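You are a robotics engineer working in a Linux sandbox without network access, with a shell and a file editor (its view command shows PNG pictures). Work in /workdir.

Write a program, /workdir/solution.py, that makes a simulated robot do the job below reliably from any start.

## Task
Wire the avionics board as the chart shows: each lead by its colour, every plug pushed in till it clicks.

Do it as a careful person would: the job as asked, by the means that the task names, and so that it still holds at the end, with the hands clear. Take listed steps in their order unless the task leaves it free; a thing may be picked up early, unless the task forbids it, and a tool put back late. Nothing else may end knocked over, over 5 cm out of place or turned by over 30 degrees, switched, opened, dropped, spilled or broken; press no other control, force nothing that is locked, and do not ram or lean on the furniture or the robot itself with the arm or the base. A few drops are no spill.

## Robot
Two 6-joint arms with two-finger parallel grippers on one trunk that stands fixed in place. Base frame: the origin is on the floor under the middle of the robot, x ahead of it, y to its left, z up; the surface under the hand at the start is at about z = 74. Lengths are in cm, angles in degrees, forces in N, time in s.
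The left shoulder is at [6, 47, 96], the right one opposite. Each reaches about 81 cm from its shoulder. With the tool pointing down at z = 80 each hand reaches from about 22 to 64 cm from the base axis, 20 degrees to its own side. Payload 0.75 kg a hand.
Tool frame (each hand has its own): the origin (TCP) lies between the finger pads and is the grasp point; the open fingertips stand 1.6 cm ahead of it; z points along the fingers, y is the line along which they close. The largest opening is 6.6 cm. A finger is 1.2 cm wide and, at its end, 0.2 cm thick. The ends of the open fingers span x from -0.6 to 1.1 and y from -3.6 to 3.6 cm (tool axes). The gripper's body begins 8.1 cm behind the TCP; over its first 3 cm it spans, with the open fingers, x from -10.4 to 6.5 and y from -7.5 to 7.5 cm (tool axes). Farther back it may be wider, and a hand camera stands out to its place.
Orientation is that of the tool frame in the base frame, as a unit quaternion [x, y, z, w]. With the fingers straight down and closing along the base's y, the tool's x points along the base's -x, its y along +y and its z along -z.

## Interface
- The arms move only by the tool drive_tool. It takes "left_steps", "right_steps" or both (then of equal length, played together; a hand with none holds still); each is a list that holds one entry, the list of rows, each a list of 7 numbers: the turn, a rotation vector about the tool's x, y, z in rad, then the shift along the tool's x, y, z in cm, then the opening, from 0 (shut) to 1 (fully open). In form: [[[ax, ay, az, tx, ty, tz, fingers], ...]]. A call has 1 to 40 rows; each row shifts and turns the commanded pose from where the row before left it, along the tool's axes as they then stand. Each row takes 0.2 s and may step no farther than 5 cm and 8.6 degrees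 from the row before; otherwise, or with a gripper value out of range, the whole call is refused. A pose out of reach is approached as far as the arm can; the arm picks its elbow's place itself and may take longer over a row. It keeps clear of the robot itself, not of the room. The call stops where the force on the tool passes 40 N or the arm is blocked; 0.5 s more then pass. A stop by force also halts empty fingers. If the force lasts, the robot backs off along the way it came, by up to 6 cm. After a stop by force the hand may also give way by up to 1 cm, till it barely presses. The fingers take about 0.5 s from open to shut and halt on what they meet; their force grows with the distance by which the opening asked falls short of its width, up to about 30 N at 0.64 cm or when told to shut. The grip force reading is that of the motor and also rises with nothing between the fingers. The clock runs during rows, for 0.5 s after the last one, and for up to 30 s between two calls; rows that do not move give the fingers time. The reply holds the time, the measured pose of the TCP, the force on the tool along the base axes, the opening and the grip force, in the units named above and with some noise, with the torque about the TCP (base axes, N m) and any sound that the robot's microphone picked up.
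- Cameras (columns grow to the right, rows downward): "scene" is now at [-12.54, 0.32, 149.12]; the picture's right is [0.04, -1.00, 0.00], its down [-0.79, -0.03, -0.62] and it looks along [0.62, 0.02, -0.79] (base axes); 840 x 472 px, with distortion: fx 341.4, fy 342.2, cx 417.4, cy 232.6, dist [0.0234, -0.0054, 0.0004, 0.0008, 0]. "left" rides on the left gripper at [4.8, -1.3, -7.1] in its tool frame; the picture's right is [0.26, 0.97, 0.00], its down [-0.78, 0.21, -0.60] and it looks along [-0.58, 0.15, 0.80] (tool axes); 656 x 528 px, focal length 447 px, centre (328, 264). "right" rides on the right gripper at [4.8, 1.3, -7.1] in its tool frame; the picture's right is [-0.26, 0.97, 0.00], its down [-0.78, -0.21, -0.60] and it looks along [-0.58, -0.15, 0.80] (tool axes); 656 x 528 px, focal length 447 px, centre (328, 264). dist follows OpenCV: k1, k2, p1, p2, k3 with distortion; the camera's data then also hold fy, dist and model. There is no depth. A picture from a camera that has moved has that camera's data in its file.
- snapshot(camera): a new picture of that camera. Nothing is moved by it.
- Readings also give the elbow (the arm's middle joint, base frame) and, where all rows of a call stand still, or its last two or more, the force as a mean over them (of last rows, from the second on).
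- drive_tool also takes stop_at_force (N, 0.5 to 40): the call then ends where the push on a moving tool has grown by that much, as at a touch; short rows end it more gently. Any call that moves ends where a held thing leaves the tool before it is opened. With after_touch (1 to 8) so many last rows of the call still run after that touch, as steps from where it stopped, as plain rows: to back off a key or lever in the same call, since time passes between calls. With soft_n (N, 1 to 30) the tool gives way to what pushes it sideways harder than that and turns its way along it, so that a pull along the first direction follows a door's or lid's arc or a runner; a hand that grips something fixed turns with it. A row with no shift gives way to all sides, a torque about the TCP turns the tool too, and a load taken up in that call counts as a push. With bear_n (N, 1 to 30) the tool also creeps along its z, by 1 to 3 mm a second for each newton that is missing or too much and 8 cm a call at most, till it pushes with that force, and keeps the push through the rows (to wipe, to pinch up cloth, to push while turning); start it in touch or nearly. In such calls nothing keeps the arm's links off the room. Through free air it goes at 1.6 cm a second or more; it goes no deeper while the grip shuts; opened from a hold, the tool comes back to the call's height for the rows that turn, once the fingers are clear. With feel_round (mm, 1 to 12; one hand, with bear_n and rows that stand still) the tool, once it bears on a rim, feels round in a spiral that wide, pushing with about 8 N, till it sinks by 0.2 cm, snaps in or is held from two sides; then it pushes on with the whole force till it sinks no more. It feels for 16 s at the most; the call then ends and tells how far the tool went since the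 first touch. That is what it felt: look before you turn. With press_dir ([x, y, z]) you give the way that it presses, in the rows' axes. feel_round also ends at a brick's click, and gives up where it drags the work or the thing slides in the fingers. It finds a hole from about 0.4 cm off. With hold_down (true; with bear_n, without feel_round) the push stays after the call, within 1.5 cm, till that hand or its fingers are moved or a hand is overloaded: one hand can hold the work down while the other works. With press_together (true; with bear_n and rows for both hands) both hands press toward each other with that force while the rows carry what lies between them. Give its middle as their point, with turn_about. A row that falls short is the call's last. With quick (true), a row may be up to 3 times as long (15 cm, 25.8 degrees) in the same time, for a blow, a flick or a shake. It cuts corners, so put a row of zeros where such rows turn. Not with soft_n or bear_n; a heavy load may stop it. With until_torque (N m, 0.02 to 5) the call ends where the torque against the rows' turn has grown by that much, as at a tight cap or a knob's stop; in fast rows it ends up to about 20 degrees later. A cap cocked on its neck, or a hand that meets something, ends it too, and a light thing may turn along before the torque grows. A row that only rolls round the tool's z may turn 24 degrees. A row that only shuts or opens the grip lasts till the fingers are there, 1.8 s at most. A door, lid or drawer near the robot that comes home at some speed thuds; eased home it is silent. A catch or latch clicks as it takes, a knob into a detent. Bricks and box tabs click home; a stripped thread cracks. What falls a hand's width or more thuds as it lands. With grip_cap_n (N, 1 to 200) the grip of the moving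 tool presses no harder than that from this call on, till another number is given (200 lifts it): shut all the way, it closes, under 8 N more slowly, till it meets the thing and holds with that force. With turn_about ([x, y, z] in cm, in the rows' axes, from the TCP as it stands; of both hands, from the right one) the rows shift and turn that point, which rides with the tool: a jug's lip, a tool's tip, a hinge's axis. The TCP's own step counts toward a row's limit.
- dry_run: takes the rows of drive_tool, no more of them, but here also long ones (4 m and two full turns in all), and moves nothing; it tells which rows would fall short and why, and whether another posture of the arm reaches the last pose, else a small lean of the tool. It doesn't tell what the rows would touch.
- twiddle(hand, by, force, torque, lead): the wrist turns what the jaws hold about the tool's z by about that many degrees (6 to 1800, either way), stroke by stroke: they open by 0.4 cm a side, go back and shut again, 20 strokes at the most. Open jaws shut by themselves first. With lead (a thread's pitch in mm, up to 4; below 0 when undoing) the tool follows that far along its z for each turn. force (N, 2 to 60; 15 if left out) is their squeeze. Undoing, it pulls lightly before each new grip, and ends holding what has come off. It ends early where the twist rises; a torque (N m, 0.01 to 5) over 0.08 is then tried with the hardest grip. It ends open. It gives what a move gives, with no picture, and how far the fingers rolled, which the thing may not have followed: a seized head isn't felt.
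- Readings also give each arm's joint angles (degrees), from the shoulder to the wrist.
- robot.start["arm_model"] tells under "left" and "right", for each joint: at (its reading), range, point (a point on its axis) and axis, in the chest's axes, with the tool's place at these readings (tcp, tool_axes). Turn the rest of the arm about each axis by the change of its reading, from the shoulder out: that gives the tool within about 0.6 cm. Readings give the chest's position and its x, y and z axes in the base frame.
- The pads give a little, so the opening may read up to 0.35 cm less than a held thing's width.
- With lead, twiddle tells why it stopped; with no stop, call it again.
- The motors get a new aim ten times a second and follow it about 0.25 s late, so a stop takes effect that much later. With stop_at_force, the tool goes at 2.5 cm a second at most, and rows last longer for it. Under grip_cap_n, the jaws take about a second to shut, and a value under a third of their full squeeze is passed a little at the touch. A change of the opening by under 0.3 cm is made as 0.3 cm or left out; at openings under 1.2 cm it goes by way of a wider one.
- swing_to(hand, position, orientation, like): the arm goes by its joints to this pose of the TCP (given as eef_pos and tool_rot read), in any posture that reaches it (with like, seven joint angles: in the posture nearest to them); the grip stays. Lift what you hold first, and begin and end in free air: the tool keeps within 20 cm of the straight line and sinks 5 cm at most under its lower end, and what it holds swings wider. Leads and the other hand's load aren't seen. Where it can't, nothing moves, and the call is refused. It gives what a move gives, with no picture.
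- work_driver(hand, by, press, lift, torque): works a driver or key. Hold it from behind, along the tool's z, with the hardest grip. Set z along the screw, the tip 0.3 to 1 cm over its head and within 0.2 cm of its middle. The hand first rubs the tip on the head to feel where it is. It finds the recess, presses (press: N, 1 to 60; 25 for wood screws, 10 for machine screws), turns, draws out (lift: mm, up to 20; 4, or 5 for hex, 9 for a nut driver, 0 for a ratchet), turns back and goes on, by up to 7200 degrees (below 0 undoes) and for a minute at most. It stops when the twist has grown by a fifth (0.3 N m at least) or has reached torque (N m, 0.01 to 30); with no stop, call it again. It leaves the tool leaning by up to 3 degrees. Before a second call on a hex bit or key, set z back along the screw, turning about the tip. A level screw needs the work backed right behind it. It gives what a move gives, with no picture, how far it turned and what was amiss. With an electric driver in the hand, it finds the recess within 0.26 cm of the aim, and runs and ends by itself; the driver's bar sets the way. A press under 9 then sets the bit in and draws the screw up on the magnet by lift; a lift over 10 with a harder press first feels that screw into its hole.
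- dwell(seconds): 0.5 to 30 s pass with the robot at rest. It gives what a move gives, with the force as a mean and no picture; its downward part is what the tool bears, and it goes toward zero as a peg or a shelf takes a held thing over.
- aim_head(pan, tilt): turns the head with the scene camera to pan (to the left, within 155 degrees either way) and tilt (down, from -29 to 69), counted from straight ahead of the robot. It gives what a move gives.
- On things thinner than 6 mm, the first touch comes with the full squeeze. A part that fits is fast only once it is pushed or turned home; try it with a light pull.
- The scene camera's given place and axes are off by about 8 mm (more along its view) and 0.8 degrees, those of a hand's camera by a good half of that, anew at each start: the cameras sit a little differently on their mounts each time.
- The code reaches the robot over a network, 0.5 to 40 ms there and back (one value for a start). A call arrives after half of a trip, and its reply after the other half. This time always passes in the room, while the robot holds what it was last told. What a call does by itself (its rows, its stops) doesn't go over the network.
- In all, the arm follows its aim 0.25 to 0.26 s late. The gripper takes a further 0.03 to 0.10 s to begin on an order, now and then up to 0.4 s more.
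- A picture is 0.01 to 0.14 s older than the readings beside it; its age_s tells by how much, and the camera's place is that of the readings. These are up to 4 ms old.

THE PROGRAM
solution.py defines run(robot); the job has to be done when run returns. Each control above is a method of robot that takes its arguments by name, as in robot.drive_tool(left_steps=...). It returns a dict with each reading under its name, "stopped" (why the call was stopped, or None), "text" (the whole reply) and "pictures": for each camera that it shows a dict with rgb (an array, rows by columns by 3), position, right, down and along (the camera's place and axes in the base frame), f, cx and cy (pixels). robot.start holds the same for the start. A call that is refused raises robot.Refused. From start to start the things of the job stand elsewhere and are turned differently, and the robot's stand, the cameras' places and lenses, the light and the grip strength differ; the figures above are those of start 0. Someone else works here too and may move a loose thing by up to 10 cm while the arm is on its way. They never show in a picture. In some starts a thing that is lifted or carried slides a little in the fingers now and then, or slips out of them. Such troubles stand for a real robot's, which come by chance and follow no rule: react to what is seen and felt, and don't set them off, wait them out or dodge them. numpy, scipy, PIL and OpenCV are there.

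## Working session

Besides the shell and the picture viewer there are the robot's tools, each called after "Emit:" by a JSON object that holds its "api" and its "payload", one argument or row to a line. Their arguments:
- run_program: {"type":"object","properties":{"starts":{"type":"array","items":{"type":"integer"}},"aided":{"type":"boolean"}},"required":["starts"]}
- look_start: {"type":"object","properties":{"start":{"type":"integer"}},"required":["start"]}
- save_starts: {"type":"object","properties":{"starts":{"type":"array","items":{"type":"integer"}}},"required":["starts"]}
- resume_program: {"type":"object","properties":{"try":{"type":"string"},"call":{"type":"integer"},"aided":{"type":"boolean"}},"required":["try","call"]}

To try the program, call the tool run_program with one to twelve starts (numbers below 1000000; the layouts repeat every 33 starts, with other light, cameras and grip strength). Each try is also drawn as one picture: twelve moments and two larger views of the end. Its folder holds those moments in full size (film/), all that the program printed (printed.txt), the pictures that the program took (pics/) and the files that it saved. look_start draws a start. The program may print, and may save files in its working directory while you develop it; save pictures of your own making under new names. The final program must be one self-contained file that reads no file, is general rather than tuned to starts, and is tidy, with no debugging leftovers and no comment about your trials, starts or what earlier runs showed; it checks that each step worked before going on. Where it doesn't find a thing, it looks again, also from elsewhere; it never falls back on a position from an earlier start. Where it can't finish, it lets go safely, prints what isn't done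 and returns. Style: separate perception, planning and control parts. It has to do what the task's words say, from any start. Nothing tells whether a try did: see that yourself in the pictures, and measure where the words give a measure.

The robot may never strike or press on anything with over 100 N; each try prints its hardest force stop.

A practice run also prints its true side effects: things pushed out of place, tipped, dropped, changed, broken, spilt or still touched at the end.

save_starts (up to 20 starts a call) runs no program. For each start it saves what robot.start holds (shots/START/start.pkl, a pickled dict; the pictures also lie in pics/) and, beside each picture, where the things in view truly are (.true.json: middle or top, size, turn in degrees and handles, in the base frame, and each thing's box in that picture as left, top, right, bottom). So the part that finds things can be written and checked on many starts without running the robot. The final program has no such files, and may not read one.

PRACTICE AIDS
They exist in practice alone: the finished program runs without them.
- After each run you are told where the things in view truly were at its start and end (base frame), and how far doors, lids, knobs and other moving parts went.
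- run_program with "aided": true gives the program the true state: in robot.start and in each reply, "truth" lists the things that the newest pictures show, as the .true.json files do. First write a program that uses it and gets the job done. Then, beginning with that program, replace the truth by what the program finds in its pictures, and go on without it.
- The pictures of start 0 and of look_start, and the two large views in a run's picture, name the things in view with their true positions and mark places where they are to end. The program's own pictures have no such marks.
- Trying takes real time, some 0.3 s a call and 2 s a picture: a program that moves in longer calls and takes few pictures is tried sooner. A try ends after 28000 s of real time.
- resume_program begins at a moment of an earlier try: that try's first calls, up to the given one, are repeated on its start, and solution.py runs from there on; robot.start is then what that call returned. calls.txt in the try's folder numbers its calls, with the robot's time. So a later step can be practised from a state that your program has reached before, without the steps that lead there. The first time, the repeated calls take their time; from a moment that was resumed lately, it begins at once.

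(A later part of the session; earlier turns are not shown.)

View /workdir/runs/042_start22452/film.png

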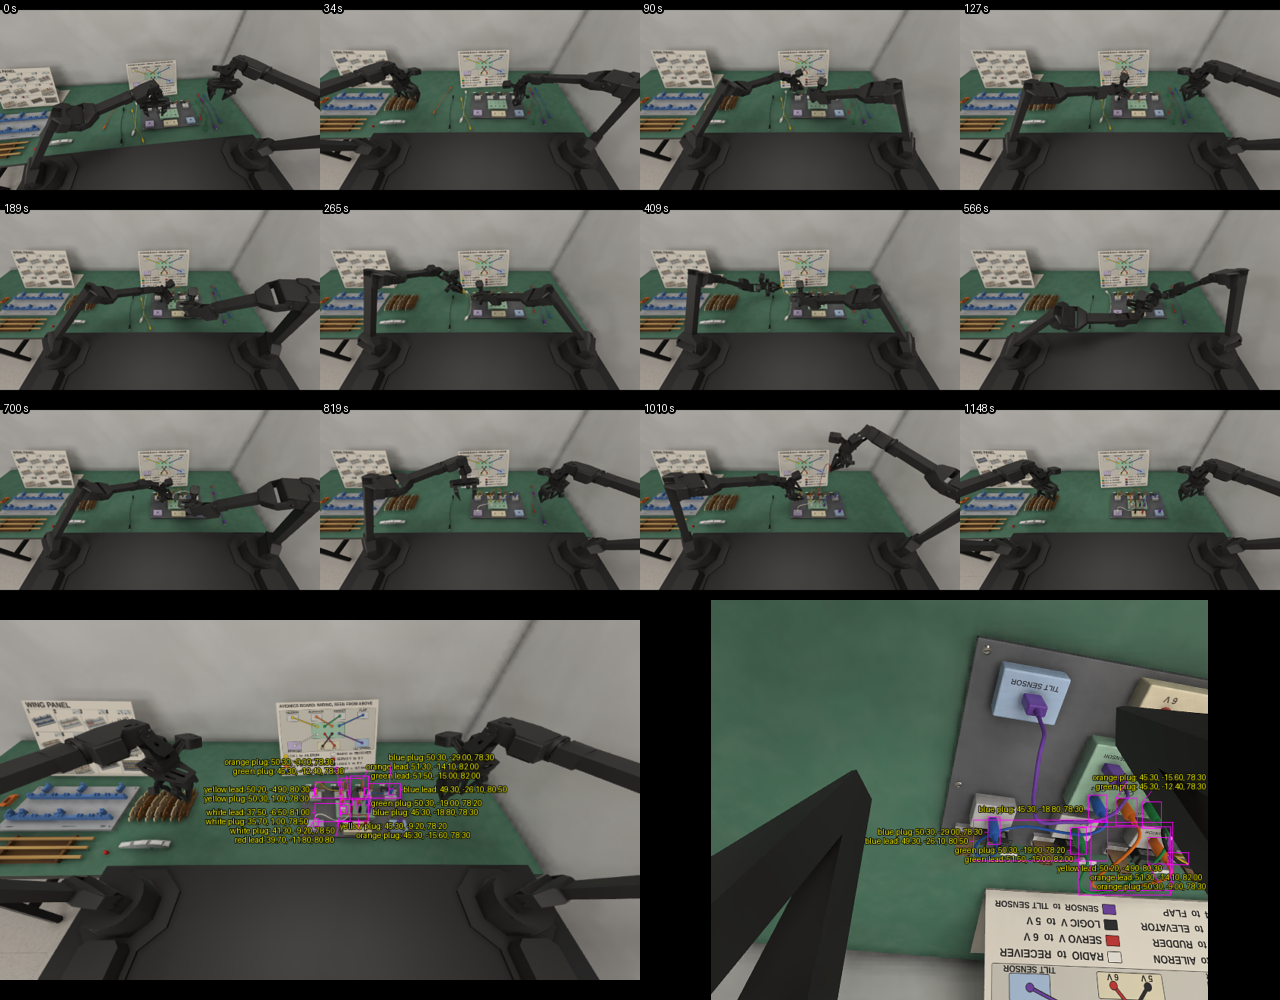

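```bash
cd /workdir && for d in runs/042_*; do cmp -s $d/solution.py solution.py && echo "$d same program"; done; sed -n 225,275p solution.py | cut -c1-170; sed -n 2340,2384p solution.py | cut -c1-170
```

```text
runs/042_start20141 same program
runs/042_start20484 same program
runs/042_start20817 same program
runs/042_start21149 same program
runs/042_start21473 same program
runs/042_start21808 same program
runs/042_start22110 same program
runs/042_start22452 same program
runs/042_start22788 same program
runs/042_start23102 same program
runs/042_start23452 same program
runs/042_start23773 same program
    def __init__(self, thickness, width, pin_thickness, pin_width, pin_length):
        self.thickness, self.width, self.pin_length = thickness, width, pin_length
        self.round = thickness == width
        r, back = width / 2, -BODY_LENGTH
        if self.round:
            body = [ring(r - 0.04, 0), ring(r, -0.05), ring(r, back + 0.25), ring(r - 0.1, back)]
            pin = [ring(pin_width / 2, 0), ring(pin_width / 2, pin_length - 0.35), ring(pin_width / 4, pin_length)]
            self.mouth = ring(pin_width / 2 + PLAY, 0)
        else:
            body = [slab(thickness / 2 - x, r - y, z) for inset, x, y in ((0, .1, .1), (.1, 0, .1), (.1, .1, 0))
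                    for z in (-inset, back + inset)]
            pin = [slab(pin_thickness / 2, pin_width / 2, z) for z in (0, pin_length - 0.3)]
            pin.append(slab(pin_thickness / 4, pin_width / 2, pin_length))
            self.mouth = slab(pin_thickness / 2 + PLAY, pin_width / 2 + PLAY, 0)
        relief = [ring(0.35, back), ring(0.25, back - RELIEF_LENGTH)]
        self.parts = [np.vstack(part) for part in (body, relief, pin)]
        self.tip = np.array([0, 0, pin_length])


JACK, BARREL, USB = Plug(1.2, 1.2, 0.35, 0.35, 1.4), Plug(1.2, 1.2, 0.55, 0.55, 1.0), Plug(1.0, 1.7, 0.45, 1.22, 0.9)
MIDDLE = np.array([0, 0, -BODY_LENGTH / 2])
CORD_END = np.array([0, 0, -BODY_LENGTH - RELIEF_LENGTH])


@dataclass(frozen=True)
class Lead:
    colour: str
    plug: Plug
    sockets: tuple


# The chart, in an order that leaves the way to each socket free: the far row first.
CHART = (
    Lead("orange", JACK, ("CH3", "ELEVATOR")), Lead("green", JACK, ("CH2", "RUDDER")),
    Lead("yellow", JACK, ("CH1", "AILERON")), Lead("blue", JACK, ("CH4", "FLAP")),
    Lead("white", USB, ("RADIO", "RECEIVER")), Lead("purple", USB, ("SENSOR", "TILT SENSOR")),
    Lead("red", BARREL, ("SERVO V", "6 V")), Lead("black", BARREL, ("LOGIC V", "5 V")),
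)
# Hue and its tolerance in degrees, and the least saturation.
HUES = {"red": (1, 11, 0.42), "orange": (24, 9, 0.55), "yellow": (50, 11, 0.5), "green": (140, 20, 0.47),
        "blue": (219, 18, 0.45), "purple": (270, 20, 0.36)}

# By how much a seated plug usually seems to stand over its home, and by how much more it may.
USUAL_RISE, MOST_RISE = 0.03, 0.14

FULL_GAP, FINGER_MARGIN = 6.6, 0.65
# Sections of a finger along the tool's z: its span in x, and in y from the gripping plane outward.
FINGER = ((1.71, (-0.23, 0.78), (0.01, 0.2)), (-2.0, (-1.56, 1.48), (0.38, 1.96)), (-5.2, (-3.0, 2.6), (0.7, 3.3)))


def finger_parts(gap, first=0):
        try:
            self.lay_down()
        except Setback:
            for side in self.holds:
                self.hands.set_gap(side, 3)
            self.holds.clear()

    def unfinished(self):
        return [lead for lead in CHART if any(name not in self.planner.seated for name in lead.sockets)]

    def look_over(self):
        """Clears the hands away, and forgets the plugs that turn out to be no longer in their sockets."""
        try:
            self.recover()
            for side in SIDES:
                for name in self.open_holes(side):
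                    del self.planner.seated[name]
        except Setback as setback:
            print(f"Looking the board over: {setback}")

    def wire_all(self):
        """Takes the leads in their order. One that is heard to come out is put right at once, one that fails at the end."""
        for _ in range(2 * len(CHART)):
            leads, pops = [lead for lead in self.unfinished() if self.failures[lead] < 2], self.hands.pops
            if not leads:
                return
            self.wire(min(leads, key=self.failures.get))
            if self.hands.pops > pops or len(leads) == 1:
                self.look_over()


def run(robot):
    job = Job(robot)
    for _ in range(3):
        try:
            job.get_ready()
            break
        except Setback as setback:
            print(f"Getting ready: {setback}")
    else:
        print("Not done: no lead is plugged in.")
        return
    job.wire_all()
    for lead in job.unfinished():
        print(f"Not done: the {lead.colour} lead.")
```

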